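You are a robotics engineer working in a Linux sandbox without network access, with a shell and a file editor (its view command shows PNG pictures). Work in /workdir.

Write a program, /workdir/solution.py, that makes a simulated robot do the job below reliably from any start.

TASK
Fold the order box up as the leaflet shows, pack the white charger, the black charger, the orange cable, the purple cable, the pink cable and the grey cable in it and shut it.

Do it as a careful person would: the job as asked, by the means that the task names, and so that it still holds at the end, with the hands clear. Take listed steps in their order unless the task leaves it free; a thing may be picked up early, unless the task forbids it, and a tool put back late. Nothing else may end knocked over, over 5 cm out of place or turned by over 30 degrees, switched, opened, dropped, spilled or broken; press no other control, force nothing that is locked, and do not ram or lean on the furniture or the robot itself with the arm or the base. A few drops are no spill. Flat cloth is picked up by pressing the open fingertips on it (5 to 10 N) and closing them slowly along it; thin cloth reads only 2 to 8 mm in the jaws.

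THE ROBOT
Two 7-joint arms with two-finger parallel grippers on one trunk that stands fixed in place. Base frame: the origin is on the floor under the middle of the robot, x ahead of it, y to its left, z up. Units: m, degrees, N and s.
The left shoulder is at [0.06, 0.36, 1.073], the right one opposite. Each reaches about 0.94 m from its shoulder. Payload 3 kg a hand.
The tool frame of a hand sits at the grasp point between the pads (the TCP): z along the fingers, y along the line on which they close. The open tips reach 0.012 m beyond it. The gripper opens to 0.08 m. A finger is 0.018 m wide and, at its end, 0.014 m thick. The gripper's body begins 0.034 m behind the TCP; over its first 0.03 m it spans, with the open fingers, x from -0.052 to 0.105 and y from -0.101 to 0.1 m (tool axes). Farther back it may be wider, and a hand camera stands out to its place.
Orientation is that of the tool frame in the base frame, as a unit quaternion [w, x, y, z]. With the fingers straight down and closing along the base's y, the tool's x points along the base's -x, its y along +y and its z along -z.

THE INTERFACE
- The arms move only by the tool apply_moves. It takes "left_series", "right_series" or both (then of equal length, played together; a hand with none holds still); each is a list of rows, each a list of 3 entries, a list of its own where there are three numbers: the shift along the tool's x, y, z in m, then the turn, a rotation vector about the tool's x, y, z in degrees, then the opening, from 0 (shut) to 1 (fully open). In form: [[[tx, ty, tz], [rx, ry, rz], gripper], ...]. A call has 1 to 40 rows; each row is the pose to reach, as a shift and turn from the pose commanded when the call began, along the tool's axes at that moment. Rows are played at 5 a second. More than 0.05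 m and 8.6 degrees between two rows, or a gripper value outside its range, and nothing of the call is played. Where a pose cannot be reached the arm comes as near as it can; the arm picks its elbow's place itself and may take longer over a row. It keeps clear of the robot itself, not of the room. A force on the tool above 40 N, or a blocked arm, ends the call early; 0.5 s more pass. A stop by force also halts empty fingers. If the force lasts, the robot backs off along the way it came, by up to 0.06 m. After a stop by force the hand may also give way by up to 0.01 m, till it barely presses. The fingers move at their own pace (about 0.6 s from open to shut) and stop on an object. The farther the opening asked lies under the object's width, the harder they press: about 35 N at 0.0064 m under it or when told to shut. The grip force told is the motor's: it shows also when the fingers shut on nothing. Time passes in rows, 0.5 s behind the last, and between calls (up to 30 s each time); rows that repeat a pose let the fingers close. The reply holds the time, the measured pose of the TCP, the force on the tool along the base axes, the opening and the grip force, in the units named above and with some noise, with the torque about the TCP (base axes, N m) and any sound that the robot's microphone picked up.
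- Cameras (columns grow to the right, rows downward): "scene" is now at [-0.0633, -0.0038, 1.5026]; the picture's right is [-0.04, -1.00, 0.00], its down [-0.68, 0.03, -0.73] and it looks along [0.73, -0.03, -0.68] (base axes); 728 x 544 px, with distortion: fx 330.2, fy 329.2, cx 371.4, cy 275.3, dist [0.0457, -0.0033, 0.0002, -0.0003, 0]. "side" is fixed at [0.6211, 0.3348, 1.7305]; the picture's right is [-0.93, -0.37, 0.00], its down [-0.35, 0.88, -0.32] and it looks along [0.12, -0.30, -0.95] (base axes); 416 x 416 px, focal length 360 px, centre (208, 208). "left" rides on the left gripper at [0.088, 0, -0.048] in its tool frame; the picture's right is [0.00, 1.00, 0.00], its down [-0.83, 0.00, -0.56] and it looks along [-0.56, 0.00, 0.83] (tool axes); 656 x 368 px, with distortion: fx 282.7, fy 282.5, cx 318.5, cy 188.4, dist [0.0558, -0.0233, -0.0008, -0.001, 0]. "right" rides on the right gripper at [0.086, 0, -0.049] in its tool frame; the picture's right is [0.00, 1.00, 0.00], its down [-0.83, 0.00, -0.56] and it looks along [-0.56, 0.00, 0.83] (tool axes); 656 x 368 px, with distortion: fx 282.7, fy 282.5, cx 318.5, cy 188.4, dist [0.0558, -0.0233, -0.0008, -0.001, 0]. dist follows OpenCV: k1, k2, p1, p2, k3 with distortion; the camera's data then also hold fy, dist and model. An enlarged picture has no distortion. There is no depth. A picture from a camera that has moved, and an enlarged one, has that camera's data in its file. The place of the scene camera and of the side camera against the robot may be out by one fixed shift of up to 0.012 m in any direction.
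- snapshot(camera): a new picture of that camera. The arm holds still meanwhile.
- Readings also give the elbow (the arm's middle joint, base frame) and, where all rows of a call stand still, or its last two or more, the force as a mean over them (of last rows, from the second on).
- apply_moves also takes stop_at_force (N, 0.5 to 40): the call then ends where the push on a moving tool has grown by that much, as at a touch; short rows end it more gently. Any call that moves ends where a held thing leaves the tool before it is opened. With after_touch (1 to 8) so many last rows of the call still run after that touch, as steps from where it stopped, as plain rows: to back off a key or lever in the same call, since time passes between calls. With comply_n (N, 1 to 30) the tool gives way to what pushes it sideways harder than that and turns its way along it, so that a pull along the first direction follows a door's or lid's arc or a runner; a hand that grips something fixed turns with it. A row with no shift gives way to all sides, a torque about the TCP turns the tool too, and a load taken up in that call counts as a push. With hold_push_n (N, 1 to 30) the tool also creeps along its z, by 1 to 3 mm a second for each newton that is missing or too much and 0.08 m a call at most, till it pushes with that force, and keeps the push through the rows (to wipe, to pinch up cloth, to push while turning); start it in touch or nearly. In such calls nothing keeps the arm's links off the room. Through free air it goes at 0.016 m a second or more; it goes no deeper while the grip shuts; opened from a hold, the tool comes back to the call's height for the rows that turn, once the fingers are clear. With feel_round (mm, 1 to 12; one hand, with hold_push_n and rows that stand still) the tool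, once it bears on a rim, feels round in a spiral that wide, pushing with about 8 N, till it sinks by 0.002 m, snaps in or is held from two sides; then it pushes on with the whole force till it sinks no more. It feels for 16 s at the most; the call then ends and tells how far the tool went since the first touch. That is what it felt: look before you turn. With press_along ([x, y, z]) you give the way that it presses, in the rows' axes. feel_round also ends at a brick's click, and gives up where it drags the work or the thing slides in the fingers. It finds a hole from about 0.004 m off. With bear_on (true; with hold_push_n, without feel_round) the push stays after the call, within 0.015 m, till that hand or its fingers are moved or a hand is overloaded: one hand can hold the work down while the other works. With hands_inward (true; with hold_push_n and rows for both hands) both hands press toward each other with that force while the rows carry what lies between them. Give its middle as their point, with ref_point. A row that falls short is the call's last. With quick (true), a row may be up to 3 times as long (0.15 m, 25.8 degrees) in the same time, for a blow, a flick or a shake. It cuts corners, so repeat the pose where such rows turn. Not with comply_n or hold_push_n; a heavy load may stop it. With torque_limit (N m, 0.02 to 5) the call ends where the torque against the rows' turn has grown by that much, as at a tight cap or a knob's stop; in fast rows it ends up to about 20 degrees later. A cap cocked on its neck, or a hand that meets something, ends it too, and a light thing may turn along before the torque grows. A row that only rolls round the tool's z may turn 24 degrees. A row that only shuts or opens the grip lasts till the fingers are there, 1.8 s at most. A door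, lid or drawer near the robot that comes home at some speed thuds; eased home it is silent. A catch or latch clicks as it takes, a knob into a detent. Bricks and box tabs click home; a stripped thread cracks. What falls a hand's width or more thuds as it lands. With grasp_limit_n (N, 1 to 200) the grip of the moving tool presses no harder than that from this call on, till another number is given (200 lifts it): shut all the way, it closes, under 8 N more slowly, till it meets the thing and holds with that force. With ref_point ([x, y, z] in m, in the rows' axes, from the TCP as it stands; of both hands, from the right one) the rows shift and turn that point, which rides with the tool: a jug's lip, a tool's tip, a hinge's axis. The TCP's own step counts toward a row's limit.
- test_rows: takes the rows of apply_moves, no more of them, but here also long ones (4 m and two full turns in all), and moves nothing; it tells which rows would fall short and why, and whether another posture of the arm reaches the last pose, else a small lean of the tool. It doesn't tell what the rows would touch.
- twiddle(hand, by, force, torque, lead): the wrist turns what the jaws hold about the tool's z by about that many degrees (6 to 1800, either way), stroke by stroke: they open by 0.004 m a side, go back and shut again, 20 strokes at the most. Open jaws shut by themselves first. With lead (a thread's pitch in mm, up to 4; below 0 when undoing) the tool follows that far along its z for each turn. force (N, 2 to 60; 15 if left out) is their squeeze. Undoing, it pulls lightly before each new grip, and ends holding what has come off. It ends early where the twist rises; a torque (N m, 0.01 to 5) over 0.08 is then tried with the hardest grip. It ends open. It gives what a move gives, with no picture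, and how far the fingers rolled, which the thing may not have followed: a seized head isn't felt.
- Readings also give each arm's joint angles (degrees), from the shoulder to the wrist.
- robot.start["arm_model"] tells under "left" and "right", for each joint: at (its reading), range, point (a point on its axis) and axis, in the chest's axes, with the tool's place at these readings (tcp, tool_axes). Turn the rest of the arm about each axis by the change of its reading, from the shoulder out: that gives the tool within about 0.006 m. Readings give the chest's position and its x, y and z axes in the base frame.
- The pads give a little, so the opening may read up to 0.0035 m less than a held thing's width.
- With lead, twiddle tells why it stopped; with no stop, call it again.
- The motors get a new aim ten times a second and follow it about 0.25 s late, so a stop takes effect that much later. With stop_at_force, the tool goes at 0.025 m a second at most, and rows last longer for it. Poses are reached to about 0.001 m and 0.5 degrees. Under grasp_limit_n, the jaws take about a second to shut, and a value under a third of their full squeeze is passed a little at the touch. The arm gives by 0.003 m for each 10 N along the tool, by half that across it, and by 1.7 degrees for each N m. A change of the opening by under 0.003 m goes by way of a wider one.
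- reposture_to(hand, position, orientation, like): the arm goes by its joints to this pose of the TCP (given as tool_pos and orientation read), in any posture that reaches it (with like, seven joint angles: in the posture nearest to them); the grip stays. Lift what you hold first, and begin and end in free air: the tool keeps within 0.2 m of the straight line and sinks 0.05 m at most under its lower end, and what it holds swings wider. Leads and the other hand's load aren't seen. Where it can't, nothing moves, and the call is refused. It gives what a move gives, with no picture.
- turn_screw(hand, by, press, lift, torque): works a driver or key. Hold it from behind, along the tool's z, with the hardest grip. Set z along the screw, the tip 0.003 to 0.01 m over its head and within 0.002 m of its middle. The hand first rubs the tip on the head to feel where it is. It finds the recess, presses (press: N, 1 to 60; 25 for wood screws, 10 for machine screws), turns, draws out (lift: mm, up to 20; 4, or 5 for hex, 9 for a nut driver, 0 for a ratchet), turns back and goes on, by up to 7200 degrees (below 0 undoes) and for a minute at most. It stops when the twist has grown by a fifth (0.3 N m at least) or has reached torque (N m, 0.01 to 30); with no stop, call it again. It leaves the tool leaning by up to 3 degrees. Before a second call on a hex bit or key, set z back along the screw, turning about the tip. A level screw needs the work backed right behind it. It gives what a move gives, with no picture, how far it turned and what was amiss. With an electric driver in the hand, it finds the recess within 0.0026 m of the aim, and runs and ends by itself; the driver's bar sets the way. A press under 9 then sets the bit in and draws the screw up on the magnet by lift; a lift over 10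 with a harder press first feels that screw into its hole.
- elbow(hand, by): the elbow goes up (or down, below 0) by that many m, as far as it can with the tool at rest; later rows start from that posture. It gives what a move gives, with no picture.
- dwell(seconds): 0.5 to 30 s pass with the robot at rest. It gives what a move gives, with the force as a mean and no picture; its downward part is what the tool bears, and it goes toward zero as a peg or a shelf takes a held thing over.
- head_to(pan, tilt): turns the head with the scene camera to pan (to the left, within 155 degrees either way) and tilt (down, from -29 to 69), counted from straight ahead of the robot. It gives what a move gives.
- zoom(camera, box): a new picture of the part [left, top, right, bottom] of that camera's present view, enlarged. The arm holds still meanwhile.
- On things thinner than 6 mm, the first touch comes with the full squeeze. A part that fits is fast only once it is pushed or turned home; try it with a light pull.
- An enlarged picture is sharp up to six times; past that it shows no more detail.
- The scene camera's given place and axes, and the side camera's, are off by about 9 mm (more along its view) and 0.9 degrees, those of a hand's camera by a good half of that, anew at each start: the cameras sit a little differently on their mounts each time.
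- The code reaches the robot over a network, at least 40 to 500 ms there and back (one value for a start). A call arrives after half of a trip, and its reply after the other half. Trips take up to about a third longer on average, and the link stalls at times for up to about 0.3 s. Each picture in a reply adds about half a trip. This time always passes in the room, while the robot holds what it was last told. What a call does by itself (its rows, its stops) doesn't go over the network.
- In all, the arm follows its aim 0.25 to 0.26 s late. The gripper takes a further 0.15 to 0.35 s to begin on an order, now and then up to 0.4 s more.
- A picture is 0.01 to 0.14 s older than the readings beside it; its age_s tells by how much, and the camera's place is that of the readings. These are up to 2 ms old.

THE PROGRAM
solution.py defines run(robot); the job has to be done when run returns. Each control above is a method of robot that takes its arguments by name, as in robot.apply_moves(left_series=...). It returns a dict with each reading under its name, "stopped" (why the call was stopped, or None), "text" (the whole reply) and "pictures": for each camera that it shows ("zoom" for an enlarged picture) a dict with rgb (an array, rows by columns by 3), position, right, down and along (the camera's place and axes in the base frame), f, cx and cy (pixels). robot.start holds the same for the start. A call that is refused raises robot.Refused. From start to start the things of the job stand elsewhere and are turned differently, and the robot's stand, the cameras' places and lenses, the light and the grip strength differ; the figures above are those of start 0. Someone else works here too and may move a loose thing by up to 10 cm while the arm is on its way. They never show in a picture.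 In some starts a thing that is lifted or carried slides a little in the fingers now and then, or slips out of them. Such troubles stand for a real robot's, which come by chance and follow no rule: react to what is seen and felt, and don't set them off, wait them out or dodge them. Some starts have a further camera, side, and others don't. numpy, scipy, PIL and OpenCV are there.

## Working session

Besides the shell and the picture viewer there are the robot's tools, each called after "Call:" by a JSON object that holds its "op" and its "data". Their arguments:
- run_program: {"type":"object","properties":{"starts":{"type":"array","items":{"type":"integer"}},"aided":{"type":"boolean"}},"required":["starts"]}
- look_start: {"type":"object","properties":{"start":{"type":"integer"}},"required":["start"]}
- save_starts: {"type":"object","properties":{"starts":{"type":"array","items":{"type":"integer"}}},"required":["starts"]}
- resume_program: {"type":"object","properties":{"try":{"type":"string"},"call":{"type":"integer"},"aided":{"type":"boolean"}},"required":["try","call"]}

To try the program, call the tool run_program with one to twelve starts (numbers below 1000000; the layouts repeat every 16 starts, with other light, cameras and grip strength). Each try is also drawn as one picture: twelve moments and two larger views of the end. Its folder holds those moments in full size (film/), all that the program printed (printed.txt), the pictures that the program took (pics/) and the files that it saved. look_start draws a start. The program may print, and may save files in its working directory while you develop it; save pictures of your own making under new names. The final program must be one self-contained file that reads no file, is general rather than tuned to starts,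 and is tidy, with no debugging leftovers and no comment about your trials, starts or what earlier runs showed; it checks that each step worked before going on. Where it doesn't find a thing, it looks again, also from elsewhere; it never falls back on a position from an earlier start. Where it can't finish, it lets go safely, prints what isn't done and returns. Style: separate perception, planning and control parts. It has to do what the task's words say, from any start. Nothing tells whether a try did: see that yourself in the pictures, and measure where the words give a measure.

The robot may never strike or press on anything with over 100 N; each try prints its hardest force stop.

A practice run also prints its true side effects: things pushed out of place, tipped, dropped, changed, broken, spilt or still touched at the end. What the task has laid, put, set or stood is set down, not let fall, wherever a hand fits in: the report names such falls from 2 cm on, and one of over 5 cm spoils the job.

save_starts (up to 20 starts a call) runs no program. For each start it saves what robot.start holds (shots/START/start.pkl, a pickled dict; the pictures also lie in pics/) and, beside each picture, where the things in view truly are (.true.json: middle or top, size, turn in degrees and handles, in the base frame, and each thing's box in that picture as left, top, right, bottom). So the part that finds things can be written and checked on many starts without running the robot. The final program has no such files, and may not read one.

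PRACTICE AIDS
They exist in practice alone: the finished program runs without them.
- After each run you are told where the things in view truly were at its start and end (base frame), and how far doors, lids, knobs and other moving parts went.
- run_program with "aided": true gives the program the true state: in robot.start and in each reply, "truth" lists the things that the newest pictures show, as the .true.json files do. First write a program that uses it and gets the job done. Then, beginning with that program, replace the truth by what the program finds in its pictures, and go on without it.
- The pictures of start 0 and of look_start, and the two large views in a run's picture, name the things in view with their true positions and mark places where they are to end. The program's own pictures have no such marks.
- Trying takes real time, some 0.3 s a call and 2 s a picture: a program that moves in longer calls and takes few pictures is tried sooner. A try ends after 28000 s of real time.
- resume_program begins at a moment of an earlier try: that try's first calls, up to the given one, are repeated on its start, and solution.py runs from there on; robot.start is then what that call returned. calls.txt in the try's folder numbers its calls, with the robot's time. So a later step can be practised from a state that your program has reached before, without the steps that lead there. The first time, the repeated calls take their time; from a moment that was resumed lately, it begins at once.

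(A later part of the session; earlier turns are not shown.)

```bash
cd /workdir && cat src/e_job.py
```

```text
class Workplace:
    """What is known of the things on the table, and the moves that all steps share."""

    PARKED = (-15, -33, -27, 150, -16, 61, -30)    # joint angles
    GOODS_AREA = (540, 1000), (-560, 220)
    WORK_AREA = (470, 1080), (-560, 620)

    def __init__(self, robot):
        self.arms = Arms(robot)
        self.eyes = Eyes(self.arms.call)
        self.box = Box(Frame(700, 100, self.eyes.height), {})
        self.items = {}
        self.table = None

    @property
    def top(self):
        return Frame(0, 0, self.eyes.height)

    def aloft(self, pose):
        return shifted(pose, Z * max(self.eyes.height + 250 - pose.p[2], 0))

    def travel(self, level=90.0, **goals):
        """Moves empty hands. A shoulder that has come round on the way is turned back."""
        arms = self.arms
        arms.move(settle=1, **{hand: route(hand, arms.told[hand], goal, self.eyes.height + level)
                               for hand, goal in goals.items()})
        for hand, goal in goals.items():
            if shoulder_reversed(arms.joints(hand)):
                arms.retreat(**{hand: [self.aloft(goal)]})
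                arms.reposture(hand, self.aloft(goal), elbow_up(arms.joints(hand)))
                arms.move(settle=1, **{hand: [goal]})

    def park(self, *hands):
        arms, goals = self.arms, {hand: parked(self.top, hand) for hand in hands}
        for hand in hands:
            pose = arms.told[hand]
            if pose.R[2, 2] > -0.6 or shoulder_reversed(arms.joints(hand)):
                back = shifted(pose, -40 * pose.R[:, 2])
                for goal in (back, self.aloft(back)):
                    arms.retreat(**{hand: [goal]})
                arms.reposture(hand, goals[hand], self.PARKED)
        arms.move(settle=1, **{
            hand: route(hand, arms.told[hand], goal, self.eyes.height + 200)
            for hand, goal in goals.items() if np.linalg.norm(arms.told[hand].p - goal.p) > 25})
        for hand in hands:
            if abs(arms.joints(hand) - self.PARKED)[:3].max() > 15:
                arms.reposture(hand, goals[hand], self.PARKED)

    def let_go(self):
        """Opens fingers that grip, and draws the hands back from the work."""
        arms = self.arms
        with suppress(OutOfReach):
            arms.grip(**{hand: min(arms.gap(hand) + 16, FULL_GAP) for hand in HANDS
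                         if arms.gap(hand) > arms.told[hand].gap + 1.5})
        arms.retreat(step=10, grasp_limit_n=200, **{
            hand: [shifted(pose, -60 * pose.R[:, 2])] for hand, pose in arms.told.items()
            if pose.p[2] < self.eyes.height + 240})

    def feel(self, hand, pose, force=8.0):
        """Moves to the pose or to the first touch. Tells how far from the pose that was."""
        try:
            self.arms.move(step=4, settle=1, carrying=True, stop_at_force=force, **{hand: [pose]})
        except Slipped:
            raise
        except Stopped:
            return float(np.linalg.norm(self.arms.pose(hand).p - pose.p))
        return 0.0

    def see_box(self, cameras=HANDS, hinges=(), options=(), reach=14.0):
        """Measures the box's place and the named hinges. `options` are ways it may be folded."""
        views = [self.eyes.zoom_box(self.box, options) if camera == "scene"
                 else self.eyes.snap(camera) for camera in cameras]
        box = choose_folds(views, self.box, options) if options else self.box
        box, share = fit_box(views, box, reach=reach)
        if hinges:
            for name in hinges:
                box = scan_fold(views, box, name)
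            box, share = fit_box(views, box, hinges, reach=10)
        if share < 0.45:
            raise Failed("the box is not where it was, or not as it should be")
        self.box = box
        return views

    def find_box(self, options=()):
        """Looks for the box all over the table."""
        view = self.eyes.zoom_table(*self.WORK_AREA)
        yaws = self.box.frame.yaw + np.arange(-72, 73, 4)
        box, share = max((fit_box([view], search_box(view, self.box.folded(folds), yaws),
                                  height=self.table is None, reach=16)
                          for folds in ({}, *options)), key=lambda fit: fit[1])
        if share < 0.3:
            raise Failed("the box is not to be seen")
        self.box = box
        return view

    def others(self, *names):
        return [item for item in self.items.values() if item.name not in names]

    def box_went_to(self, frame):
        """What lies in the box has gone with it."""
        start = self.box.frame
        for item in self.others():
            if self.box.holds(item.xy):
                xy = frame.to_base(start.from_base([*item.xy, 0]))[:2]
                self.items[item.name] = item._replace(xy=xy, yaw=item.yaw + frame.yaw - start.yaw)
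        self.box = self.box._replace(frame=frame)

    def spot_goods(self, view, names, x_range, y_range):
        """Notes where the named items lie, on the table or on the card. Tells which don't show."""
        height, known = self.eyes.height, self.others(*names)
        found = find_items(view, names, height, x_range, y_range, known)
        doubtful = [name for name in names
                    if name not in found or on_card(self.box, found[name][0])]
        known += [item for name, (item, _) in found.items() if name not in doubtful]
        more = find_items(view.on_card(), doubtful, height + CARD, x_range, y_range, known)
        found.update({name: match for name, match in more.items() if on_card(self.box, match[0])})
        self.items.update({name: item for name, (item, _) in found.items()})
        return [name for name in names if name not in found]

    def look_into_box(self, names):
        """Measures the box and what is in it. Tells which of the named items don't show there."""
        self.travel(right=looking_into(self.box.frame))
        view = self.see_box(["right", "scene"])[0].on_card()
        found = find_items(view, names, self.eyes.height + CARD, *around(self.box.frame.xy, 95),
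                           self.others(*names))
        inside = {name: item for name, (item, _) in found.items() if self.box.holds(item.xy)}
        self.items.update(inside)
        return [name for name in names if name not in inside]

    def find_goods(self, names):
        """Looks for the items from afar, then in the box, then from near by all over the table."""
        self.park(*HANDS)
        view = self.eyes.zoom_table(*self.GOODS_AREA)
        missing = self.spot_goods(view, list(names), *self.GOODS_AREA)
        if missing and self.box.angle("front") > 45:
            missing = self.look_into_box(missing)
        for xy in np.array(list(product((640, 850), (-400, -240, -80, 80))), float):
            if missing:
                yaw = bearing("right", xy)
                self.travel(right=looking(self.top, "right", xy, yaw, 260, 40, 750))
                near = self.eyes.snap("right")
                for shift in product((-80, 0, 80), (-40, 40)):
                    missing = self.spot_goods(near, missing, *around(xy + shift, 42))
        for name in missing:
            self.items.pop(name, None)
        return view

    def survey(self):
        """Finds everything, and measures the table and the cameras against the flat blank."""
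        self.park(*HANDS)
        self.eyes.look_round()
        scene = self.find_box()
        first, views = self.box.frame, []
        for hand, side in SIDE.items():
            for yaw, y in ((-10, 150), (50, 60), (110, 40)):
                spot = first.to_base([0, side * y, 0])
                self.travel(**{hand: looking(self.top, hand, spot, -side * yaw, 190, 60, 750)})
                views.append(self.eyes.snap(hand))
            if hand == "left":
                self.measure_table()
            self.park(hand)
        for view in views:
            self.eyes.balance(view)
        box, _ = fit_box(views, Box(Frame(*first.xy, self.eyes.height, first.yaw), {}), reach=40)
        for reach in (18, 10):
            box, share = fit_box(views, box, cameras=HANDS, reach=reach)
        if share < 0.75:
            raise Failed("the blank could not be measured")
        self.box = box
        error = scene.axes @ (box.frame.origin - first.origin)
        scene.mount_at(scene.mount + np.r_[error, 0, 0, 0])
        self.eyes.adopt(views + [scene])
        fit_box([scene, self.eyes.zoom_box(box)], box, cameras=("scene",), place=False, reach=10)
        self.eyes.adopt([scene])
        self.table = Table([scene, self.find_goods(GOODS)], box, self.items.values())

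    def measure_table(self):
        frame = self.box.frame
        spot = looking(self.top, "left", frame.to_base([0, 40, 0]), -45, 0, 0, 740)._replace(gap=0)
        spot = shifted(spot, Z * (frame.origin[2] - self.eyes.height))
        self.travel(left=shifted(spot, 55 * Z))
        if not self.feel("left", shifted(spot, -90 * Z), force=4):
            raise Failed("the table was not felt")
        self.arms.move(left=[shifted(self.arms.told["left"], -3 * Z)], settle=2)
        self.eyes.height = self.arms.pose("left").p[2] - TIP - CARD


class Packer:
    """Moves the chargers and the cables."""

    def __init__(self, place):
        self.place, self.arms, self.eyes = place, place.arms, place.eyes
        self.packed = set()
        self.crowded = set()    # the goods for which there was no room in their row
        self.moves = Counter()
        self.held = None

    def loose(self):
        return [name for name in GOODS if name not in self.packed]

    def item(self, name):
        if name not in self.place.items:
            raise Failed(f"the {name} is not to be seen")
        return self.place.items[name]

    def grasp_for(self, name, upright=False):
        place = self.place
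        return plan_grasp(self.item(name), place.table,
                          as_things(place.others(name)) + footprint(place.box), upright)

    def aim(self, name, upright):
        """Looks at the item from near by, with the hand that is to take it."""
        place, looked = self.place, None
        for _ in range(4):
            grasp = self.grasp_for(name, upright)
            if grasp is None:
                return None
            hand, xy = grasp.hand, place.items[name].xy
            if looked and looked[0] == hand and np.linalg.norm(xy - looked[1]) < 20:
                break
            place.park(*(other for other in HANDS if other != hand))
            if place.box.holds(xy) and hand == "right":
                missing = place.look_into_box([name])
            else:
                place.travel(**{hand: looking_at_item(place.top, grasp)})
                missing = place.spot_goods(self.eyes.snap(hand), [name], *around(xy, 40))
            if missing:
                raise Failed(f"the {name} is not where it was")
            looked = hand, xy
        return grasp

    def pick(self, grasp):
        arms, hand, name = self.arms, grasp.hand, grasp.item.name
        above = carry_route(hand, grasp.pose, grasp.pose, self.place.box)[0]
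        ready, here = above._replace(gap=grasp.pose.gap), arms.told[hand]
        arms.move(**{hand: route(hand, here, ready._replace(p=here.p), 0)
                     + [shifted(ready, 30 * Z), ready]})
        if self.place.feel(hand, grasp.pose) > 5:
            raise Failed(f"the fingers met something above the {name}")
        self.held = grasp
        arms.grip(**{hand: 0})
        arms.move(carrying=True, step=12, **{hand: [above]})
        if arms.gap(hand) < 12:
            raise Failed(f"the {name} is not in the fingers")

    def bring(self, hand, pose):
        """Carries what is held there and lowers it till it stands. Tells how early that was."""
        path = carry_route(hand, self.arms.told[hand], pose, self.place.box)
        self.arms.move(carrying=True, step=28, **{hand: path})
        early = self.place.feel(hand, shifted(pose._replace(gap=0), -Z), force=5)
        if self.arms.gap(hand) < 3:
            raise Slipped("the fingers are empty")
        return early

    def release(self, hand, gap):
        self.arms.grip(**{hand: min(max(gap, self.arms.gap(hand) + 5), FULL_GAP)})
        self.held = None
        here = self.arms.told[hand]
        self.arms.move(step=15, **{hand: [shifted(here, -70 * here.R[:, 2])]})

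    def put_back(self):
        """Sets what is still held down where it was taken."""
        grasp = self.held
        if grasp and self.arms.gap(grasp.hand) > 3:
            self.bring(grasp.hand, grasp.pose)
            self.release(grasp.hand, grasp.pose.gap)
        self.held = None

    def put_aside(self, name, taken):
        place, grasp = self.place, self.aim(name, upright=False)
        if grasp is None:
            raise Failed(f"the {name} cannot be grasped")
        goal = plan_spot(grasp, place.table, as_things(place.others(name)) + taken)
        if goal is not None:
            self.pick(grasp)
            pose = carried(grasp, goal)
            if self.bring(grasp.hand, pose) > 12:
                raise Failed(f"something lies where the {name} was to go")
            self.release(grasp.hand, pose.gap)
            place.items[name] = goal
        self.moves[name] += 1

    def next_stray(self, taken):
        """The nearest item that is in the way of the folding, or awkward to take later."""
        items = sorted(self.place.items.values(),
                       key=lambda item: np.linalg.norm(item.xy - SHOULDERS["right"][:2]))
        for item in items:
            if (self.moves[item.name] < 3 and self.grasp_for(item.name)
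                    and (in_the_way(item, taken) or not self.grasp_for(item.name, upright=True))):
                return item.name
        return None

    def make_room(self):
        taken = swept(self.place.box, folding_place(self.place.table))
        while name := self.next_stray(taken):
            self.put_aside(name, taken)

    def room_made(self):
        self.place.find_goods(GOODS)
        return not self.next_stray(swept(self.place.box, folding_place(self.place.table)))

    def free(self, name):
        """Brings the item, or else its nearest neighbour, to where it can be taken."""
        place = self.place
        xy = place.items[name].xy
        near = sorted((item for item in place.others(*self.packed) if self.grasp_for(item.name)),
                      key=lambda item: np.linalg.norm(item.xy - xy))
        if not near or np.linalg.norm(near[0].xy - xy) > 90:
            raise Failed(f"the {name} cannot be grasped")
        self.put_aside(near[0].name, footprint(place.box))

    def inside(self, name):
        return self.place.box.holds(self.item(name).xy)

    def prepare_slot(self, name):
        place = self.place
        plan = roomiest_slot if name in self.crowded else plan_slot
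        slot = plan(place.box.frame, self.item(name).kind, place.others(*self.loose()))
        if slot.wedge is not None and not self.inside(name):
            path = spreading(place.box.frame, slot)
< truncated lines 321-431 >
....move(step=3, **together([at_ends(goal, 1, 4), at_ends(goal, 8, 8)]))

    def blank_in_place(self):
        self.place.travel(**at_ends(self.frame, 110, 8))
        self.place.see_box(reach=30)
        return self.frame.near(folding_place(self.place.table), 12, 4)

    def look_from_ends(self, hinges=(), options=()):
        self.place.travel(level=80, **{hand: pressing(self.frame, hand, 100) for hand in HANDS})
        self.place.see_box(hinges=hinges, options=options, reach=25)

    def drag(self, holding, layers, goal):
        """Grips a wall with the right hand, and brings the box to the goal."""
        place, arms, start = self.place, self.arms, self.frame
        place.park("left")
        place.travel(level=75, right=holding(start, True, 75))
        arms.move(step=12, settle=1, right=[holding(start, True)])
        arms.move(settle=4, right=[holding(start, False)])
        if not self.holds("right", layers):
            raise Failed("the wall is not in the fingers")
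        arms.move(step=15, swing=4, settle=2, right=[
            holding(start.blend(goal, share), False, 23) for share in np.linspace(0.1, 1, 10)])
        place.box_went_to(goal)

    def keep_blank_in_place(self):
        goal = folding_place(self.place.table)
        if self.frame.near(goal, 14, 5):
            return
        if self.box.angle(("side", -1)) > 40:
            self.drag(holding_side, 1, goal)
            self.arms.move(settle=3, right=[holding_side(goal, True)])
        elif self.box.angle(("side", -1)) < 10:
            self.slide_blank()
        self.look_from_ends(self.SIDES)
        if not self.frame.near(goal, 30, 9):
            raise Failed("the box has shifted")

    def stands(self, sx):
        """A side is bent no further once an ear of it is folded in."""
        return (self.box.angle(("side", sx)) > 63
                or max(self.box.angle(("ear", sx, sy)) for sy in SIGNS) > 45)

    def raise_sides(self):
        self.keep_blank_in_place()
        place, arms, frame = self.place, self.arms, self.frame
        for hand, holder in (("right", "left"), ("left", "right")):
            hinge = ("side", SIDE[hand])
            if self.stands(SIDE[hand]):
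                continue
            path = raise_side(frame, hand, self.box.angle(hinge))
            place.travel(level=70, **{hand: path[0], holder: on_base(frame, holder, 70)})
            arms.move(step=20, **{hand: path[1:2], holder: [on_base(frame, holder, 12)]})
            arms.move(step=4, settle=1, **{holder: [on_base(frame, holder, -9)]})
            arms.move(step=9, **{hand: path[2:11]})
            arms.move(step=9, **{hand: path[11:]})
            arms.move(step=4, **{holder: [on_base(frame, holder, 8)]})
            self.expect({hinge: 75, **{("ear", SIDE[hand], sy): -3 for sy in SIGNS}})

    def sides_stand(self):
        self.look_from_ends(self.SIDES)
        return all(map(self.stands, SIGNS))

    def fold_ears(self, sy):
        if not all(map(self.stands, SIGNS)):
            self.raise_sides()
            if not self.sides_stand():
                return
        self.keep_blank_in_place()
        arms, frame = self.arms, self.frame
        holder, hand = HANDS[::-sy]
        arms.move(step=25, **{holder: [pressing(frame, holder, 12)]})
        arms.move(step=4, settle=1, **{holder: [pressing(frame, holder, -2.5)]})
        for sx in SIGNS:
            if self.box.angle(("ear", sx, sy)) <= 75:
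                path = fold_ear(frame, sx, sy)
                arms.move(settle=1, **{hand: path[:1]})
                arms.move(step=9, swing=8.4, **{hand: path[1:]})
                self.expect({("ear", sx, sy): 91})
        arms.move(step=4, **{holder: [pressing(frame, holder, 8)]})

    def ears_in(self, sy):
        ears = [("ear", sx, sy) for sx in SIGNS]
        self.look_from_ends(self.SIDES + ears)
        return min(map(self.box.angle, ears)) > 75

    def fold_front(self):
        self.keep_blank_in_place()
        arms, frame, clicks = self.arms, self.frame, self.arms.clicks
        hold = bridge(frame)
        arms.move(left=hold[:2], right=[behind_front(frame, -197, z, -5) for z in (70, 40)])
        arms.move(step=3, settle=2, left=hold[2:])
        if self.box.angle("rim") < 20:
            arms.move(step=15, right=[behind_front(frame, -197, 12, -5)])
            arms.move(step=3, settle=2, right=[behind_front(frame, -196, ON_TABLE, -5)])
            arms.move(right=crease_rim(frame))
            arms.move(step=12, right=[behind_front(frame, -150, 75, 25),
                                      behind_front(frame, -195, 70, 0, 30)])
        arms.move(step=20, settle=1, right=[behind_front(frame, -195, 12, 0, 30)])
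        arms.move(step=6, right=roll_front(frame))
        arms.move(left=[hold[0], frame.down(0, 130, 70, -90, FULL_GAP, about_x=-25)])
        arms.move(step=4, settle=2, right=[astride_front(frame, -67, -89, 27),
                                           astride_front(frame, -65, -89, 18)])
        arms.move(step=4, settle=5, right=[frame.down(0, -82, 18)])
        if self.holds("right", layers=3):
            arms.grip(right=0, settle=4, grasp_limit_n=9)
            for z in (6, -2, -5, -7, -9, -11):
                if arms.clicks < clicks + 2:
                    arms.move(step=4, settle=2, right=[frame.down(0, -82, z)])
            self.front_presses += 1
            self.tabs_home = arms.clicks >= clicks + 2 or self.front_presses > 1
        arms.grip(right=24, grasp_limit_n=200)
        arms.move(step=10, right=[frame.down(0, -83, z, gap=24) for z in (18, 80)])

    def front_locked(self):
        self.look_from_ends(options=self.FRONTS)
        return self.tabs_home and self.box.angle("front") > 80

    def hold_tray(self, aside=0.0):
        self.drag(holding_front, 3, packing_place(self.place.table).moved(aside))
        self.place.see_box(["scene"])

    def leave_tray(self):
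        self.arms.grip(right=30)
        self.arms.move(right=[holding_front(self.frame, True, 90),
                              self.frame.down(-200, -20, 200, gap=60)])

    def tray_in_place(self, aside=0.0):
        return self.frame.near(packing_place(self.place.table).moved(aside), 25, 7)

    def keep_tray_in_place(self, aside=0.0):
        if not self.tray_in_place(aside):
            self.hold_tray(aside)
            self.leave_tray()

    def crease_lid(self):
        self.hold_tray()
        arms, frame = self.arms, self.frame
        arms.lower_elbow("right", SHOULDERS["right"][2] + 75)    # the lid must pass the forearm
        back, lid, flap = map(self.box.angle, ("back", "lid", "flap"))
        ready = at_flap(frame, back, lid, flap, 50, 50)
        self.level("left", ready, self.AT_FLAP)
        arms.move(step=25, settle=1, left=[ready, at_flap(frame, back, lid, flap, 50)])
        arms.grip(left=0, settle=4)
        if not self.holds("left"):
            raise Failed("the flap is not in the fingers")
        self.expect({"flap": 25})
        arms.move(left=crease_back_and_flap(frame, back, flap))
        if self.holds("left"):
            self.expect({"back": 27, "lid": 4, "flap": 58})
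        arms.move(left=[at_flap(frame, 48, 1, 63, 24)] * 4 + [at_flap(frame, 48, 1, 63, 24, 110)])
        self.leave_tray()

    def lid_creased(self):
        self.place.see_box(["scene"], ["back"])
        return self.box.angle("flap") > 45

    def crease_wings(self):
        self.keep_tray_in_place()
        arms, box = self.arms, self.box
        for hand in HANDS:
            self.level(hand, at_wing(box, hand, 0, 60, 100), self.AT_WING[hand])
        aside = arms.told["left"]._replace(p=box.frame.to_base([230, 230, 180]))
        arms.move(settle=1, left=[aside, at_wing(box, "left", 0, 60, 60)],
                  right=[at_wing(box, "right", 0, 60, 60)])
        self.place.see_box(self.ALL_CAMERAS, ["back"])
        box = self.box
        angles = {hand: box.angle(("wing", side)) for hand, side in SIDE.items()}
        arms.move(step=25, settle=1, **{
            hand: [at_wing(box, hand, angle, 60, out) for out in (60, 0)]
            for hand, angle in angles.items()})
        arms.grip(left=0, right=0, settle=4)
        if not all(map(self.holds, HANDS)):
            raise Failed("the wings are not in the fingers")
        for hand, angle in angles.items():
            arms.move(step=30, **{hand: crease_wing(box, hand, angle) + leave_wing(box, hand)})
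            self.expect({("wing", SIDE[hand]): 51})

    def wings_creased(self):
        self.place.park(*HANDS)
        self.place.see_box(["scene"], ["back"] + self.WINGS)
        return min(map(self.box.angle, self.WINGS)) > 35

    def swing_lid(self):
        place, arms = self.place, self.arms
        place.park(*HANDS)
        place.see_box(["scene"], ["back"])
        if self.box.angle("back") + self.box.angle("lid") < 100:
            self.keep_tray_in_place()
        ready = clamping(self.frame, [(self.box.angle("back"), self.box.angle("lid"), 200, 0, 22)])
        for hand in HANDS:
            self.level(hand, ready[hand][0], self.AT_LID[hand])
        arms.move(settle=1, **ready)
        place.see_box(self.ALL_CAMERAS, ["back", "lid"] + self.WINGS)
        frame, back, lid = self.frame, self.box.angle("back"), self.box.angle("lid")
        arms.move(step=25, **clamping(frame, [(back, lid, 125, 0, 14)]))
        arms.move(step=5, settle=3, **clamping(frame, [
            (back, lid, 103, 0, 14), (back, lid, 88, 0, 22), (back, lid, 84, 0, 22)]))
        arms.move(step=12, settle=3, **swing_lid(self.box))
        self.expect(self.LIDS[0], frame.moved(0, -39))
        arms.move(step=10, **clamping(frame, [(90, 68, x, -40, 22) for x in (95, 120)]))
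        arms.move(settle=1, **{
            hand: [Pose(frame.to_base([200 * side, 0, 250]), arms.told[hand].R, 0)]
            for hand, side in SIDE.items()})

    def wings_inside(self):
        self.place.see_box(self.ALL_CAMERAS, ["lid"] + self.WINGS, self.LIDS)
        return self.box.angle("back") > 80 and min(map(self.box.angle, self.WINGS)) > 72

    def tuck_flap(self):
        place, arms, frame = self.place, self.arms, self.frame
        aside = shifted(against_flap(frame, 24, 35, 30), -90 * frame.R[:, 0])
        self.expect(both("wing", 87))
        arms.reposture("left", on_top(frame, 23, 10, 170), self.ON_TOP)
        self.level("right", aside, self.AT_LID["right"])
        arms.move(settle=3, left=[on_top(frame, 23, 40, 80)], right=[aside])
        place.see_box(self.ALL_CAMERAS, ["lid"])
        frame = self.frame
        arms.move(step=25, left=[on_top(frame, 23, 8, 40), on_top(frame, 23, 8, 10)],
                  right=[against_flap(frame, 24, 35, 30), against_flap(frame, 24, 35, 10)])
        arms.move(step=4, settle=2, left=[on_top(frame, 21, 8, -2)] * 2 + [on_top(frame, 21, 1)])
        arms.move(step=4, settle=2,
                  right=[against_flap(frame, 24 - a / 25, a) for a in range(35, 101, 5)])
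        for slope in (18, 15, 12):
            arms.move(step=3, settle=2, left=[on_top(frame, slope, 0, -6)],
                      right=[against_flap(frame, slope, 100, -1)])
        arms.move(step=12, right=[against_flap(frame, 12, 90, 25)])
        arms.move(right=[aside])
        short = place.feel("left", on_top(frame, 0, -1, -8), force=20)
        if short < 8:
            self.expect({"lid": 90, "flap": 90})
        arms.move(step=25, left=[on_top(frame, 0, 5, 10 + short), on_top(frame, 0, 30, 100)])

    def shut(self):
        self.place.park(*HANDS)
        self.place.see_box(["scene"], ["lid"])
        return self.box.angle("lid") > 87


Step = namedtuple("Step", "title act worked folds", defaults=[()])


class Job:
    """Takes the steps in their order, and goes on only when a step is seen to have worked."""

    TRIES = 8

    def __init__(self, robot):
        self.place = place = Workplace(robot)
        self.packer, self.folder = packer, folder = Packer(place), Folder(place)
        self.steps = [
            Step("find the things", place.survey, lambda: place.table is not None),
            Step("make room", packer.make_room, packer.room_made),
            Step("lay out the blank", folder.slide_blank, folder.blank_in_place),
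            Step("raise the sides", folder.raise_sides, folder.sides_stand),
            *[Step(f"fold in the {end} ears", partial(folder.fold_ears, sy),
                   partial(folder.ears_in, sy)) for end, sy in (("front", -1), ("back", 1))],
            Step("fold the front wall", folder.fold_front, folder.front_locked, folder.FRONTS),
            Step("crease the back wall and the flap", folder.crease_lid, folder.lid_creased),
            Step("crease the lid's wings", folder.crease_wings, folder.wings_creased),
            *[Step(f"pack the {name}", self.pack_next, partial(packer.packed_up_to, name))
              for name in GOODS],
            Step("swing the lid over", folder.swing_lid, folder.wings_inside, folder.LIDS),
            Step("tuck in the flap", folder.tuck_flap, folder.shut)]

    def pack_next(self):
        """The box is drawn away from an item that has fallen against it."""
        place, packer, name = self.place, self.packer, self.packer.loose()[0]
        if packer.hemmed_in(name):
            self.folder.keep_tray_in_place(aside=60)
            place.find_goods(packer.loose())
        if not (self.folder.tray_in_place() or packer.inside(name)):
            packer.put_aside(name, swept(place.box, packing_place(place.table)))
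        self.folder.keep_tray_in_place()
        packer.pack(name)

    def withdraw(self):
        """Sets down what is held, and takes the hands away."""
        with suppress(Slipped):
            self.packer.put_back()
        self.place.let_go()
        self.place.park(*HANDS)

    def recover(self, step):
        self.withdraw()
        if self.place.table is not None:
            self.place.find_box(step.folds)
            self.place.find_goods(self.packer.loose())

    def attempt(self, step):
        upset = False
        for _ in range(self.TRIES):
            try:
                if upset:
                    self.recover(step)
                    if step.worked():
                        return True
                step.act()
                if step.worked():
                    return True
                upset = False
                print(f"Not done yet: {step.title}.")
            except Failed as trouble:
                upset = True
                print(f"Trouble while trying to {step.title}: {trouble}.")
        return False

    def run(self):
        while self.steps and self.attempt(self.steps[0]):
            del self.steps[0]
        if not self.steps:
            print("The box is folded, packed and shut.")
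            return
        for _ in range(3):
            with suppress(Failed):
                self.withdraw()
                break
        print("Not done: " + "; ".join(step.title for step in self.steps) + ".")


def run(robot):
    Job(robot).run()
```

```bash
cd /workdir && sed -n 318,435p src/e_job.py; cat src/d_control.py
```

```text
        slot = plan(place.box.frame, self.item(name).kind, place.others(*self.loose()))
        if slot.wedge is not None and not self.inside(name):
            path = spreading(place.box.frame, slot)
            place.travel(level=75, right=path[0])
            if place.feel("right", path[1]) < 5:
                self.arms.move(right=path[2:])
        return slot

    def put_in(self, grasp, slot):
        """In a crowded box an item may rest on another, as long as it stays under the lid."""
        name = grasp.item.name
        self.pick(grasp)
        if self.arms.gap("right") > grasp.width + 4:
            raise Failed(f"the {name} is held askew")
        item, pose = in_slot(self.place.box.frame, slot, grasp)
        headroom = WALL - CARD - item.kind.height if name in self.crowded else 12
        if self.bring("right", pose) > headroom:
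            self.crowded ^= {name}
            raise Failed(f"there is no room for the {name}")
        self.release("right", pose.gap)
        self.place.items[name] = item

    def pack(self, name):
        """An item that has dropped into the box is set right, where the fingers fit round it."""
        if self.inside(name) and not self.grasp_for(name, upright=True) and self.grasp_for(name):
            self.put_aside(name, footprint(self.place.box))
        slot = self.prepare_slot(name)
        for _ in range(4):
            grasp = self.aim(name, upright=True)
            if grasp or self.inside(name):
                break
            self.free(name)
        if grasp:
            self.put_in(grasp, slot)
        elif not self.inside(name):
            raise Failed(f"the {name} cannot be grasped")
        self.packed.add(name)

    def hemmed_in(self, name):
        """Tells whether the box may be hiding the item, or keeping the fingers from it."""
        place = self.place
        return name not in place.items or against_box(place.box, place.items[name])

    def packed_up_to(self, name):
        """What has been packed and does not show in the box is looked for on the table."""
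        place, names = self.place, list(GOODS)
        unseen = place.look_into_box(sorted(self.packed))
        if unseen:
            place.park(*HANDS)
            view = self.eyes.zoom_table(*place.GOODS_AREA)
            hidden = place.spot_goods(view, unseen, *place.GOODS_AREA)
            self.packed -= {other for other in unseen
                            if other not in hidden and not place.box.holds(place.items[other].xy)}
        return self.packed.issuperset(names[:names.index(name) + 1])


class Folder:
    """Folds the box. Each step goes on from the folds as they were last seen."""

    SIDES = [("side", sx) for sx in SIGNS]
    WINGS = [("wing", sx) for sx in SIGNS]
    ALL_CAMERAS = (*HANDS, "scene")
    FRONTS = [{"front": 90, "rim": 80, "inner": 100, **both("side", 89)},
              {"front": 50, "rim": 40, "inner": 35, **both("side", 76)},
              {"front": 0, "rim": 30, "inner": 3, **both("side", 76)},
              {"front": 0, "rim": 0, "inner": 0, **both("side", 76)}]
    LIDS = [{"back": 90, "lid": 66, **both("wing", 87)},
            {"back": 50, "lid": 35, **both("wing", 52)},
            {"back": 28, "lid": 4, **both("wing", 52)}]

    # Postures in which the joints have room for the whole of a fold.
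    AT_FLAP = (-30, 40, 20, 145, 91, 76, -100)
    AT_WING = {"left": (-45, 35, 35, 135, 60, 80, -30), "right": (-4, 31, 8, 139, 92, 85, -32)}
    AT_LID = {"left": (-50, 35, 35, 135, 48, 80, -100), "right": (0, 33, 19, 154, 126, 85, -120)}
    ON_TOP = (-15, 16, 43, 125, -36, 22, -54)

    def __init__(self, place):
        self.place, self.arms = place, place.arms
        self.tabs_home = False
        self.front_presses = 0

    @property
    def box(self):
        return self.place.box

    @property
    def frame(self):
        return self.place.box.frame

    def expect(self, folds, frame=None):
        self.place.box = Box(frame or self.frame, self.box.folds).folded(folds)

    def holds(self, hand, layers=1):
        return abs(self.arms.gap(hand) - layers * CARD) < 1.8

    def level(self, hand, pose, like):
        """Brings a hand that points down into the level posture, above the pose."""
        if self.arms.told[hand].R[2, 2] < -0.6:
            self.arms.reposture(hand, pose._replace(p=np.r_[pose.p[:2], max(
                pose.p[2] + 100, self.frame.origin[2] + 150)]), like)

    def slide_blank(self):
        """Slides the blank to where both hands reach all of it."""
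        place, arms, goal = self.place, self.arms, folding_place(self.place.table)
        place.travel(**at_ends(self.frame, 110, 8))
        place.see_box()
        start = self.frame
        arms.move(step=25, **together([at_ends(start, 12, 8)]))
        arms.move(step=4, settle=2, **together(
            [at_ends(start, OVER_TABLE, out) for out in (8, 8, 2, 0, -2)]))
        arms.move(step=10, swing=2.5, settle=1, **together(
            [at_ends(start.blend(goal, share), OVER_TABLE, -2) for share in np.linspace(0, 1, 9)]))
        self.expect({}, goal)
        arms.move(step=3, **together([at_ends(goal, 1, 4), at_ends(goal, 8, 8)]))

    def blank_in_place(self):
        self.place.travel(**at_ends(self.frame, 110, 8))
        self.place.see_box(reach=30)
# ======================================================================================
# Control
# ======================================================================================

class Stopped(Failed):
    """A move ended before its last row."""


class OutOfReach(Stopped):
    """An arm came only near to its pose."""


class Slipped(Stopped):
    """What was carried has left the fingers."""


class Arms:
    """Plays absolute way points on the robot and keeps track of what it was told."""

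    ROWS_A_CALL = 40

    def __init__(self, robot):
        self.robot = robot
        self.reply = robot.start
        self.told = {hand: self.pose(hand) for hand in HANDS}
        self.clicks = 0

    def pose(self, hand):
        w, x, y, z = self.reply[hand + "_orientation"]
        return Pose(np.array(self.reply[hand + "_tool_pos"]) * 1000,
                    Rotation.from_quat([x, y, z, w]).as_matrix(), self.gap(hand))

    def gap(self, hand):
        return float(np.clip(self.reply[hand + "_finger_gap"] * 1000, 0, FULL_GAP))

    def force(self, hand):
        return np.array(self.reply.get(hand + "_mean force", self.reply[hand + "_force"]))

    def joints(self, hand):
        return np.array(self.reply[hand + "_joint angles"])

    def call(self, control, **arguments):
        try:
            reply = getattr(self.robot, control)(**arguments)
        except self.robot.Refused as refusal:
            raise Stopped(str(refusal)) from refusal
        if "left_tool_pos" in reply:
            self.reply = reply
        self.clicks += sum(line.count("click") for line in reply["text"].split("\n")
                           if line.startswith("heard"))
        return reply

    def reposture(self, hand, pose, like):
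        x, y, z, w = Rotation.from_matrix(pose.R).as_quat()
        reply = self.call("reposture_to", hand=hand, position=(pose.p / 1000).tolist(),
                          orientation=[float(v) for v in (w, x, y, z)],
                          like=[float(v) for v in like])
        if reply["stopped"]:
            self._adopt_measured(HANDS)
            raise Stopped(reply["stopped"])
        self.told[hand] = pose._replace(gap=self.told[hand].gap)

    def lower_elbow(self, hand, level):
        by = level / 1000 - self.reply[hand + "_elbow"][2]
        if by < -0.01:
            self.call("elbow", hand=hand, by=float(by))

    def move(self, step=40.0, swing=8.0, settle=0, carrying=False, **arguments):
        """Moves through the way points given as `left` and `right`.

        A row is at most `step` mm and `swing` degrees long, and `settle` rows stand
        still at the end. The robot also stops where card springs out from between the
        fingers, and at a jolt that does not last; the move then goes on.
        """
        paths = {hand: list(arguments.pop(hand)) for hand in HANDS if hand in arguments}
        if not paths:
            return
        rows = self._rows(paths, step, swing)
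        rows += [rows[-1]] * settle
        aims = dict(self.told)
        patience = 9
        while rows:
            part = rows[:self.ROWS_A_CALL]
            series = {hand + "_series": [self._relative(hand, row[hand]) for row in part]
                      for hand in part[0]}
            reply = self.call("apply_moves", **series, **arguments)
            self.told.update(part[-1])
            if reply["stopped"]:
                self._adopt_measured(HANDS)
                why = reply["stopped"]
                sprung = "left the tool" in why
                jolted = ("passed its limit" in why and "back" not in why
                          and max(np.linalg.norm(self.force(hand)) for hand in paths) < 15)
                patience -= 1 if sprung else 4
                if sprung and carrying:
                    raise Slipped(why)
                if not (sprung or jolted) or patience < 0:
                    raise Stopped(why)
                rest = rows[min(int(re.search(r"\d+", why + " 1").group()), len(rows)) - 1:]
                rows = self._rows({hand: [row.get(hand, aims[hand]) for row in rest]
                                   for hand in HANDS}, 1.5 * step, 8.4)
            elif "out of reach" in reply["text"]:
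                self._adopt_measured(part[0])
                raise OutOfReach("a pose is out of reach")
            else:
                rows = rows[len(part):]

    def retreat(self, **arguments):
        """A move away from the work, which goes on where the arm falls short of a row."""
        for _ in range(12):
            with suppress(OutOfReach):
                self.move(**arguments)
                return
            arguments["step"] = 40.0

    def grip(self, settle=3, **arguments):
        """Sets the opening of the hands given as `left` and `right`."""
        for hand in HANDS:
            if hand in arguments:
                arguments[hand] = [self.told[hand]._replace(gap=arguments[hand])]
        self.move(settle=settle, **arguments)

    def _rows(self, paths, step, swing):
        step = min(step, 48.0)
        count = max(len(path) for path in paths.values())
        now = {hand: self.told[hand] for hand in paths}
        rows = []
        for i in range(count):
            goal = {hand: path[min(i, len(path) - 1)] for hand, path in paths.items()}
            pieces = int(np.ceil(max(
                max(np.linalg.norm(goal[hand].p - now[hand].p) / step,
                    np.linalg.norm(turn_vector(now[hand].R.T @ goal[hand].R)) / swing, 0.5)
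                for hand in paths)))
            rows += [{hand: between(now[hand], goal[hand], (k + 1) / pieces) for hand in paths}
                     for k in range(pieces)]
            now = goal
        return rows

    def _relative(self, hand, pose):
        told = self.told[hand]
        return [(told.R.T @ (pose.p - told.p) / 1000).tolist(),
                turn_vector(told.R.T @ pose.R).tolist(),
                float(np.clip(pose.gap / FULL_GAP, 0, 1))]

    def _adopt_measured(self, hands):
        for hand in hands:
            self.told[hand] = self.pose(hand)._replace(gap=self.told[hand].gap)
```

```bash
cd /workdir && cat src/c2_folds.py; cat src/a_geometry.py; cut -c1-150 runs/072_start402/calls.txt | sed -n 60,152p
```

```text
# ======================================================================================
# Planning: the folds. Each function gives way points for a box in that frame.
# Card keeps about half of the angle that it was bent to, so most folds go beyond their aim.
# ======================================================================================

ON_TABLE = -0.7     # a finger tip that is to lift the edge of flat card
OVER_TABLE = 0.6    # one that is to push it along


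def together(poses):
    """Turns a list of poses for both hands into a path for each hand."""
    return {hand: [pair[hand] for pair in poses] for hand in HANDS}


def folding_place(table):
    return table.frame.moved(table.edge + 95, 45, 18)


def packing_place(table):
    """Here the lid reaches over the table's edge, so that it can be pinched."""
    return table.frame.moved(table.edge + 106, 45, 70)


def at_ends(frame, z, out=0.0):
    """Shut fingers that clamp the flat blank between the flap's end and an ear's end."""
    ends = {"left": (-50, 341.2), "right": (-112, -143.1)}
    return {hand: frame.down(ends[hand][0], ends[hand][1] + side * out, z, -90 * side,
                             about_x=6 * side, edge=(0, -side * FINGER_HALF))
            for hand, side in SIDE.items()}


def pressing(frame, hand, z):
    """Open finger tips on the flat lid (left hand) or front (right hand)."""
    side = SIDE[hand]
    return frame.down(0.3 * min(z - CARD, 0), {"left": 190, "right": -165}[hand], z, -90 * side,
                      70, about_x=-10 * side, edge=(0, FINGER_HALF * side))


def at_side(frame, hand, x, z, lean, y=25.0):
    """An open hand on its own side of the box, leaning towards the middle."""
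    side = SIDE[hand]
    return frame.down(side * x, side * y, z, -90 - 90 * side, FULL_GAP, about_y=-side * lean,
                      edge=(-side * FINGER_HALF, 0))


def on_base(frame, hand, z):
    return at_side(frame, hand, 42, z + 2 * FINGER_HALF * sin(12), -12, y=45)


def raise_side(frame, hand, angle):
    """Pushes against the side's edge while lifting it, then bends it over to its stop."""
    def arc(a):
        return (HALF_X + 40 * cos(a) + 1.5 * sin(a), min(1.5 + 40 * sin(a) - 1.5 * cos(a), 37),
                np.interp(a, (90, 130), (-10, -30)))

    low = ON_TABLE if hand == "left" else -4    # the near side reaches over the table's edge
    lift = [(150, z, 4) for z in (12, 6, 2)]
    lift += [(x, low, 4) for x in (150, 148, 142, 138, 134.5, 134.5, 134.5)]
    lift += [(HALF_X + WALL * cos(a) - 7, low + 47 * sin(a), min(4, 9 - 0.4 * a))
             for a in (4, 9, 15, 22, 30, 40)]
    if angle > 20:
        lift = [(150, 12, 0), (150, 12, 0), (133, 16, 0), (122, 27, -5)]
    angles = [*range(58, 158, 11), 157, 157, 146, 135, 146, 157, 157, 157, *range(146, 58, -11)]
    return [at_side(frame, hand, *point) for point in
            [(150, 70, 0), *lift, *map(arc, angles), (125, 45, -10), (125, 70, -10)]]


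def fold_ear(frame, sx, sy):
    """Sweeps the ear inward, then pinches it against its side."""
    yaw = -90 * sy

    def sweep(angle, z=16, out=0):
        along = np.array([-sx * sin(angle), sy * cos(angle)])
        normal = np.array([sx * cos(angle), sy * sin(angle)])
        x, y = (sx * 93, sy * EAR_Y) + 10.4 * along + (FINGER_HALF + 1.5 + out) * normal
        return frame.down(x, y, z, yaw + sx * sy * (angle - 90), 46, about_y=-out / 4 * (sx > 0))

    def jaws(inner, outer, y, z=16):
        return frame.down(sx * (inner + outer) / 2, sy * (EAR_Y + y), z, yaw, outer - inner)

    return ([sweep(15, 70, 32), sweep(15, 16, 32), sweep(20, 16, 6)]
            + [sweep(a) for a in np.linspace(28, 90, 9)]
            + [sweep(90), jaws(60, 100, -8)] + [jaws(68, 95, -26)] * 3 + [jaws(83, 93, -36)] * 7
            + [jaws(66, 96, -26)] * 2 + [jaws(56, 102, -10), jaws(56, 106, 22)]
            + [jaws(56, 106, 22), jaws(56, 106, 22, 70)])


def bridge(frame):
    """The shut left hand comes down on the base.

    On the way its body drags the back ears inward, and they pull both sides upright.
    """
    return [frame.down(x, y, z, -90, about_x=-6) for x, y, z in
            [(0, 74, 70), (0, 74, 25), (-0.5, 76, 7), (-1, 69, 3), (-1, 62, 0), (-1, 55, -2),
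             (-1.5, 53, -4), (-2, 55, -7)]]


def behind_front(frame, y, z, lean=0.0, gap=0.0):
    return frame.down(0, y, z, gap=gap, about_x=lean, edge=(0, gap / 2 + FINGER_THICK))


def crease_rim(frame):
    """Pushes against the front's edge while lifting it, so that it kinks at the rim."""
    arc = [(3, 101.5, -3), (6, 101.5, 0), (9, 101.5, 5), (12, 101.3, 12), (15, 101, 20),
           (18, 100.5, 25), (22, 99.5, 30), (26, 98, 32), (30, 95, 33), (35, 90, 35),
           (40, 86, 35), (45, 82, 35), (50, 82, 35), (55, 82, 35), (60, 82, 35), (60, 82, 35)]
    return ([behind_front(frame, y, ON_TABLE, -5) for y in (-193, -190.5, -188, -188, -188)]
            + [behind_front(frame, -HALF_Y - radius * cos(a), radius * sin(a) + ON_TABLE, lean)
               for a, radius, lean in arc])


def astride_front(frame, inside, outside, z, lean=0.0):
    gap = (inside - outside) / cos(lean)
    return frame.down(0, inside, z, gap=gap, about_x=lean, edge=(0, gap / 2))


def roll_front(frame):
    """Raises the front against the ears and rolls its inner wall over them."""
    def under(wall, rim, lean, gap):
        y, z = WALL * towards(wall) + 35 * towards(wall + rim) + 1.5 * towards(wall + rim - 90)
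        return behind_front(frame, -HALF_Y - y, 1.5 + z, lean, gap)

    return ([behind_front(frame, -180, 12, 0, 30), behind_front(frame, -165, 24, 5, 30),
             under(0, 75, 12, 30), under(0, 75, 12, 30)]
            + [under(a, 75 - a / 18, 15, 30 + a / 6) for a in [*range(5, 91, 5), 90]]
            + [astride_front(frame, *at) for at in
               [(-52, -94, 62, 15), (-48, -90, 53, 15), (-51, -89, 39, 15), (-61, -89, 27, 10),
                (-71, -89, 23, 5)] for _ in range(3)])


def holding_side(frame, opened, z=22.0):
    return frame.down(-HALF_X - 9 * opened, -20, z, 90, 64 * opened)


def holding_front(frame, opened, z=22.0):
    return frame.down(-40, -83, z, gap=30 * opened, about_y=-15)


def along_lid(angle):
    return np.array([0, cos(angle), sin(angle)])


def on_lid(back, lid, along, off=0.0):
    """A point of the lid's middle line, `off` before its inner face."""
    return ((0, HALF_Y, CARD / 2) + WALL * along_lid(back) + along * along_lid(back + lid)
            + off * along_lid(back + lid + 90))


def at_flap(frame, back, lid, flap, gap, out=0.0):
    onward = along_lid(back + lid + flap)
    along = -X * cos(35) - onward * sin(35)
    return frame.aimed(on_lid(back, lid, LID_LENGTH) + 21 * onward + 58 * X - along * out,
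                       along, onward, gap)


def crease_back_and_flap(frame, back, flap):
    """With the flap pinched: raises the back wall, lets it sink halfway and bends the flap."""
    folds = [(a, a / 30, max(flap + back - a, 0)) for a in np.arange(90, back, -5)[::-1]]
    folds += [(92, 4, 0)] * 6
    folds += [(a, 3, 0) for a in range(85, 49, -5)] + [(50, 3, a) for a in range(7, 120, 7)]
    folds += [(50, 3, 119)] * 3 + [(48, 1, a) for a in range(112, 60, -7)]
    return [at_flap(frame, *fold, 0) for fold in folds]


def at_wing(box, hand, angle, gap, out=0.0):
    back, lid = box.angle("back"), box.angle("lid")
    outward = SIDE[hand] * X * cos(angle) + along_lid(back + lid + 90) * sin(angle)
    tips = on_lid(back, lid, 118) + SIDE[hand] * LID_HALF * X + outward * (22 + out)
    return box.frame.aimed(tips, -outward, along_lid(back + lid), gap)


def crease_wing(box, hand, angle):
    """With the wing pinched: bends it over and brings it back to where it will rest."""
    angles = [*np.arange(105, angle, -7)[::-1], 105, 105, *range(98, 55, -7)]
    return [at_wing(box, hand, a, 0) for a in angles]


def leave_wing(box, hand):
    points = [(56, 24)] * 4 + [(56, 24, 50), (30, 24, 60), (0, 24, 60)]
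    return [at_wing(box, hand, *point) for point in points]


def clamping(frame, points):
    """Level hands against both wings; a point is back, lid, x, the box's slide and `off`."""
    along = {"left": (-1, -0.2, -0.12), "right": (1, 0, -0.08)}
    return {hand: [frame.aimed(on_lid(back, lid, 118, off) + (side * x + 1, slide, 0), along[hand],
                               along_lid(back + lid - 80), 0)
                   for back, lid, x, slide, off in points] for hand, side in SIDE.items()}


def swing_lid(box):
    """Carries the clamped lid up and over, till its wings are inside the walls."""
    back, lid = box.angle("back"), box.angle("lid")
    points = [(back + (90 - back) * share, lid + (10 - lid) * share, 84, -10 * share, 22)
              for share in np.linspace(0, 1, 13)]
    points += [(90, a, 84, max(-10 - 0.7 * (a - 10), -40), 22) for a in range(11, 69, 3)]
    return clamping(box.frame, points)


def on_top(frame, slope, y=0.0, z=0.0):
    """The left hand with one finger behind the box and one on the lid."""
    z += WALL + CARD + 71 * sin(slope) / cos(slope) - FULL_GAP * sin(25)
    return frame.down(0, 88 + y, z, -180, FULL_GAP, about_x=-25, edge=(0, FULL_GAP / 2))


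def against_flap(frame, slope, angle, off=0.0):
    """The level right hand with a corner of its shut fingers on the outside of the flap.

    The lid rises by `slope` towards the front, and the flap falls by `angle`.
    """
    fold = on_lid(90, 90 - slope, LID_LENGTH)
    radius = min(33.0, fold[2] - 59)
    corner = fold + radius * along_lid(180 + angle) + (CARD / 2 + off) * along_lid(90 + angle)
    return frame.aimed(corner + (-56, -FINGER_THICK, FINGER_HALF), (1, 0.15, -0.12), Z, 0)


"""Folds the order box, packs the chargers and the cables and shuts it.

Lengths are in mm and angles in degrees. Heights called z are counted from the table
top. The box frame sits under the middle of the box's base, with y towards the lid.
"""
import re
from collections import Counter, namedtuple
from contextlib import suppress
from copy import copy
from functools import partial
from itertools import product

import cv2
import numpy as np
from scipy.spatial.transform import Rotation

# ======================================================================================
# Geometry
# ======================================================================================

HANDS = ("left", "right")
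X, Y, Z = np.eye(3)
FINGERS_DOWN = np.diag([-1.0, 1.0, -1.0])
TIP = 12.2            # from the TCP to the finger tips
FINGER_HALF = 8.6     # half the width of a finger
FINGER_THICK = 13.3
FULL_GAP = 80.0

Pose = namedtuple("Pose", "p R gap")


class Failed(Exception):
    """A step did not work."""


def sin(degrees):
    return np.sin(np.radians(degrees))


def cos(degrees):
    return np.cos(np.radians(degrees))


def heading(v):
    return float(np.degrees(np.arctan2(v[1], v[0])))


def towards(degrees):
    return np.array([cos(degrees), sin(degrees)])


def wrap(degrees, period=360.0):
    return (degrees + period / 2) % period - period / 2


def unit(v):
    return np.asarray(v, float) / np.linalg.norm(v)


def turn(axis, degrees):
    x, y, z = unit(axis)
    k = np.array([[0, -z, y], [z, 0, -x], [-y, x, 0]])
    return np.eye(3) + sin(degrees) * k + (1 - cos(degrees)) * k @ k


def turn_vector(R):
    return np.degrees(Rotation.from_matrix(R).as_rotvec())


def between(a, b, share):
    swing = Rotation.from_rotvec(np.radians(turn_vector(a.R.T @ b.R)) * share)
    return Pose(a.p + (b.p - a.p) * share, a.R @ swing.as_matrix(),
                a.gap + (b.gap - a.gap) * share)


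def shifted(pose, shift):
    return pose._replace(p=pose.p + shift)


def around(xy, reach):
    return [(value - reach, value + reach) for value in xy]


class Frame:
    """A level frame that lies on the table."""

    def __init__(self, x, y, height, yaw=0.0):
        self.origin = np.array([x, y, height], float)
        self.xy = self.origin[:2]
        self.yaw = float(yaw)
        self.R = turn(Z, yaw)

    def to_base(self, points):
        return self.origin + np.asarray(points, float) @ self.R.T

    def from_base(self, points):
        return (np.asarray(points, float) - self.origin) @ self.R

    def moved(self, x=0.0, y=0.0, yaw=0.0):
        return Frame(*self.to_base([x, y, 0]), self.yaw + yaw)

    def blend(self, other, share):
        return Frame(*(self.origin + (other.origin - self.origin) * share),
                     self.yaw + wrap(other.yaw - self.yaw) * share)

    def near(self, other, distance, angle):
        return (np.linalg.norm(self.xy - other.xy) <= distance
                and abs(wrap(self.yaw - other.yaw)) <= angle)

    def down(self, x, y, z, yaw=0.0, gap=0.0, about_x=0.0, about_y=0.0, edge=(0, 0)):
        """Pose of a hand that points down, leaning about the frame's x and y axes.

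        The point of the tips that lies `edge` beside their middle is put at (x, y, z).
        At yaw 0 the fingers close along y and the camera is on the side of -x.
        """
        lean = turn(X, about_x) @ turn(Y, about_y)
        tcp = np.array([x, y, z]) + lean @ [-edge[0], -edge[1], TIP]
        return Pose(self.to_base(tcp), self.R @ lean @ turn(Z, yaw) @ FINGERS_DOWN, gap)

    def aimed(self, tips, along, camera_side, gap):
        """Pose of a hand whose fingers end at `tips` and point `along`."""
        z = unit(along)
        x = unit(camera_side - z * (z @ camera_side))
        return Pose(self.to_base(tips - z * TIP),
                    self.R @ np.stack([x, np.cross(z, x), z], axis=1), gap)


60 161.6 s apply_moves
61 170.3 s apply_moves
62 172.2 s apply_moves
63 174.7 s apply_moves
64 176.3 s apply_moves
65 178.6 s apply_moves
66 181.4 s apply_moves
67 190.2 s apply_moves
68 192.1 s apply_moves
69 197.0 s apply_moves
70 197.4 s snapshot
71 198.0 s snapshot
72 200.4 s apply_moves
73 202.3 s apply_moves
74 205.4 s apply_moves
75 214.4 s apply_moves
76 217.8 s apply_moves
77 221.4 s apply_moves
78 230.4 s apply_moves
79 233.5 s apply_moves
80 235.0 s apply_moves
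81 237.7 s apply_moves
82 238.1 s snapshot
83 238.7 s snapshot
84 241.1 s apply_moves
85 243.1 s apply_moves
86 246.8 s apply_moves
87 255.7 s apply_moves
88 259.1 s apply_moves
89 262.6 s apply_moves
90 271.5 s apply_moves
91 274.6 s apply_moves
92 276.1 s apply_moves
93 278.9 s apply_moves
94 279.3 s snapshot
95 279.8 s snapshot
96 284.4 s apply_moves
97 289.5 s apply_moves
98 290.8 s apply_moves
99 293.1 s apply_moves
100 298.2 s apply_moves
101 300.6 s apply_moves
102 302.2 s apply_moves
103 312.3 s apply_moves
104 315.4 s apply_moves
105 318.3 s apply_moves
106 320.6 s apply_moves
107 326.7 s apply_moves
108 328.7 s reposture_to
109 329.1 s zoom
110 330.9 s zoom
111 340.4 s apply_moves
112 340.8 s snapshot
113 341.4 s snapshot
114 345.6 s apply_moves
115 350.8 s apply_moves
116 352.3 s apply_moves
117 359.2 s apply_moves
118 361.3 s apply_moves
119 363.6 s apply_moves
120 369.5 s apply_moves
121 371.3 s reposture_to
122 373.0 s reposture_to
123 373.4 s zoom
124 375.2 s zoom
125 384.4 s apply_moves
126 384.9 s snapshot
127 385.4 s snapshot
128 390.3 s apply_moves
129 393.0 s apply_moves
130 395.2 s apply_moves
131 396.5 s apply_moves
132 397.8 s apply_moves
133 399.3 s apply_moves
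134 401.4 s apply_moves
135 407.4 s apply_moves
136 407.8 s zoom
137 409.4 s zoom
138 417.4 s apply_moves
139 417.8 s snapshot
140 418.4 s snapshot
141 423.2 s apply_moves
142 426.5 s apply_moves
143 428.4 s apply_moves
144 429.9 s apply_moves
145 431.4 s apply_moves
146 433.5 s apply_moves
147 439.3 s apply_moves
148 441.0 s reposture_to
149 441.4 s zoom
150 443.0 s zoom
151 444.8 s zoom
152 446.4 s zoom
```

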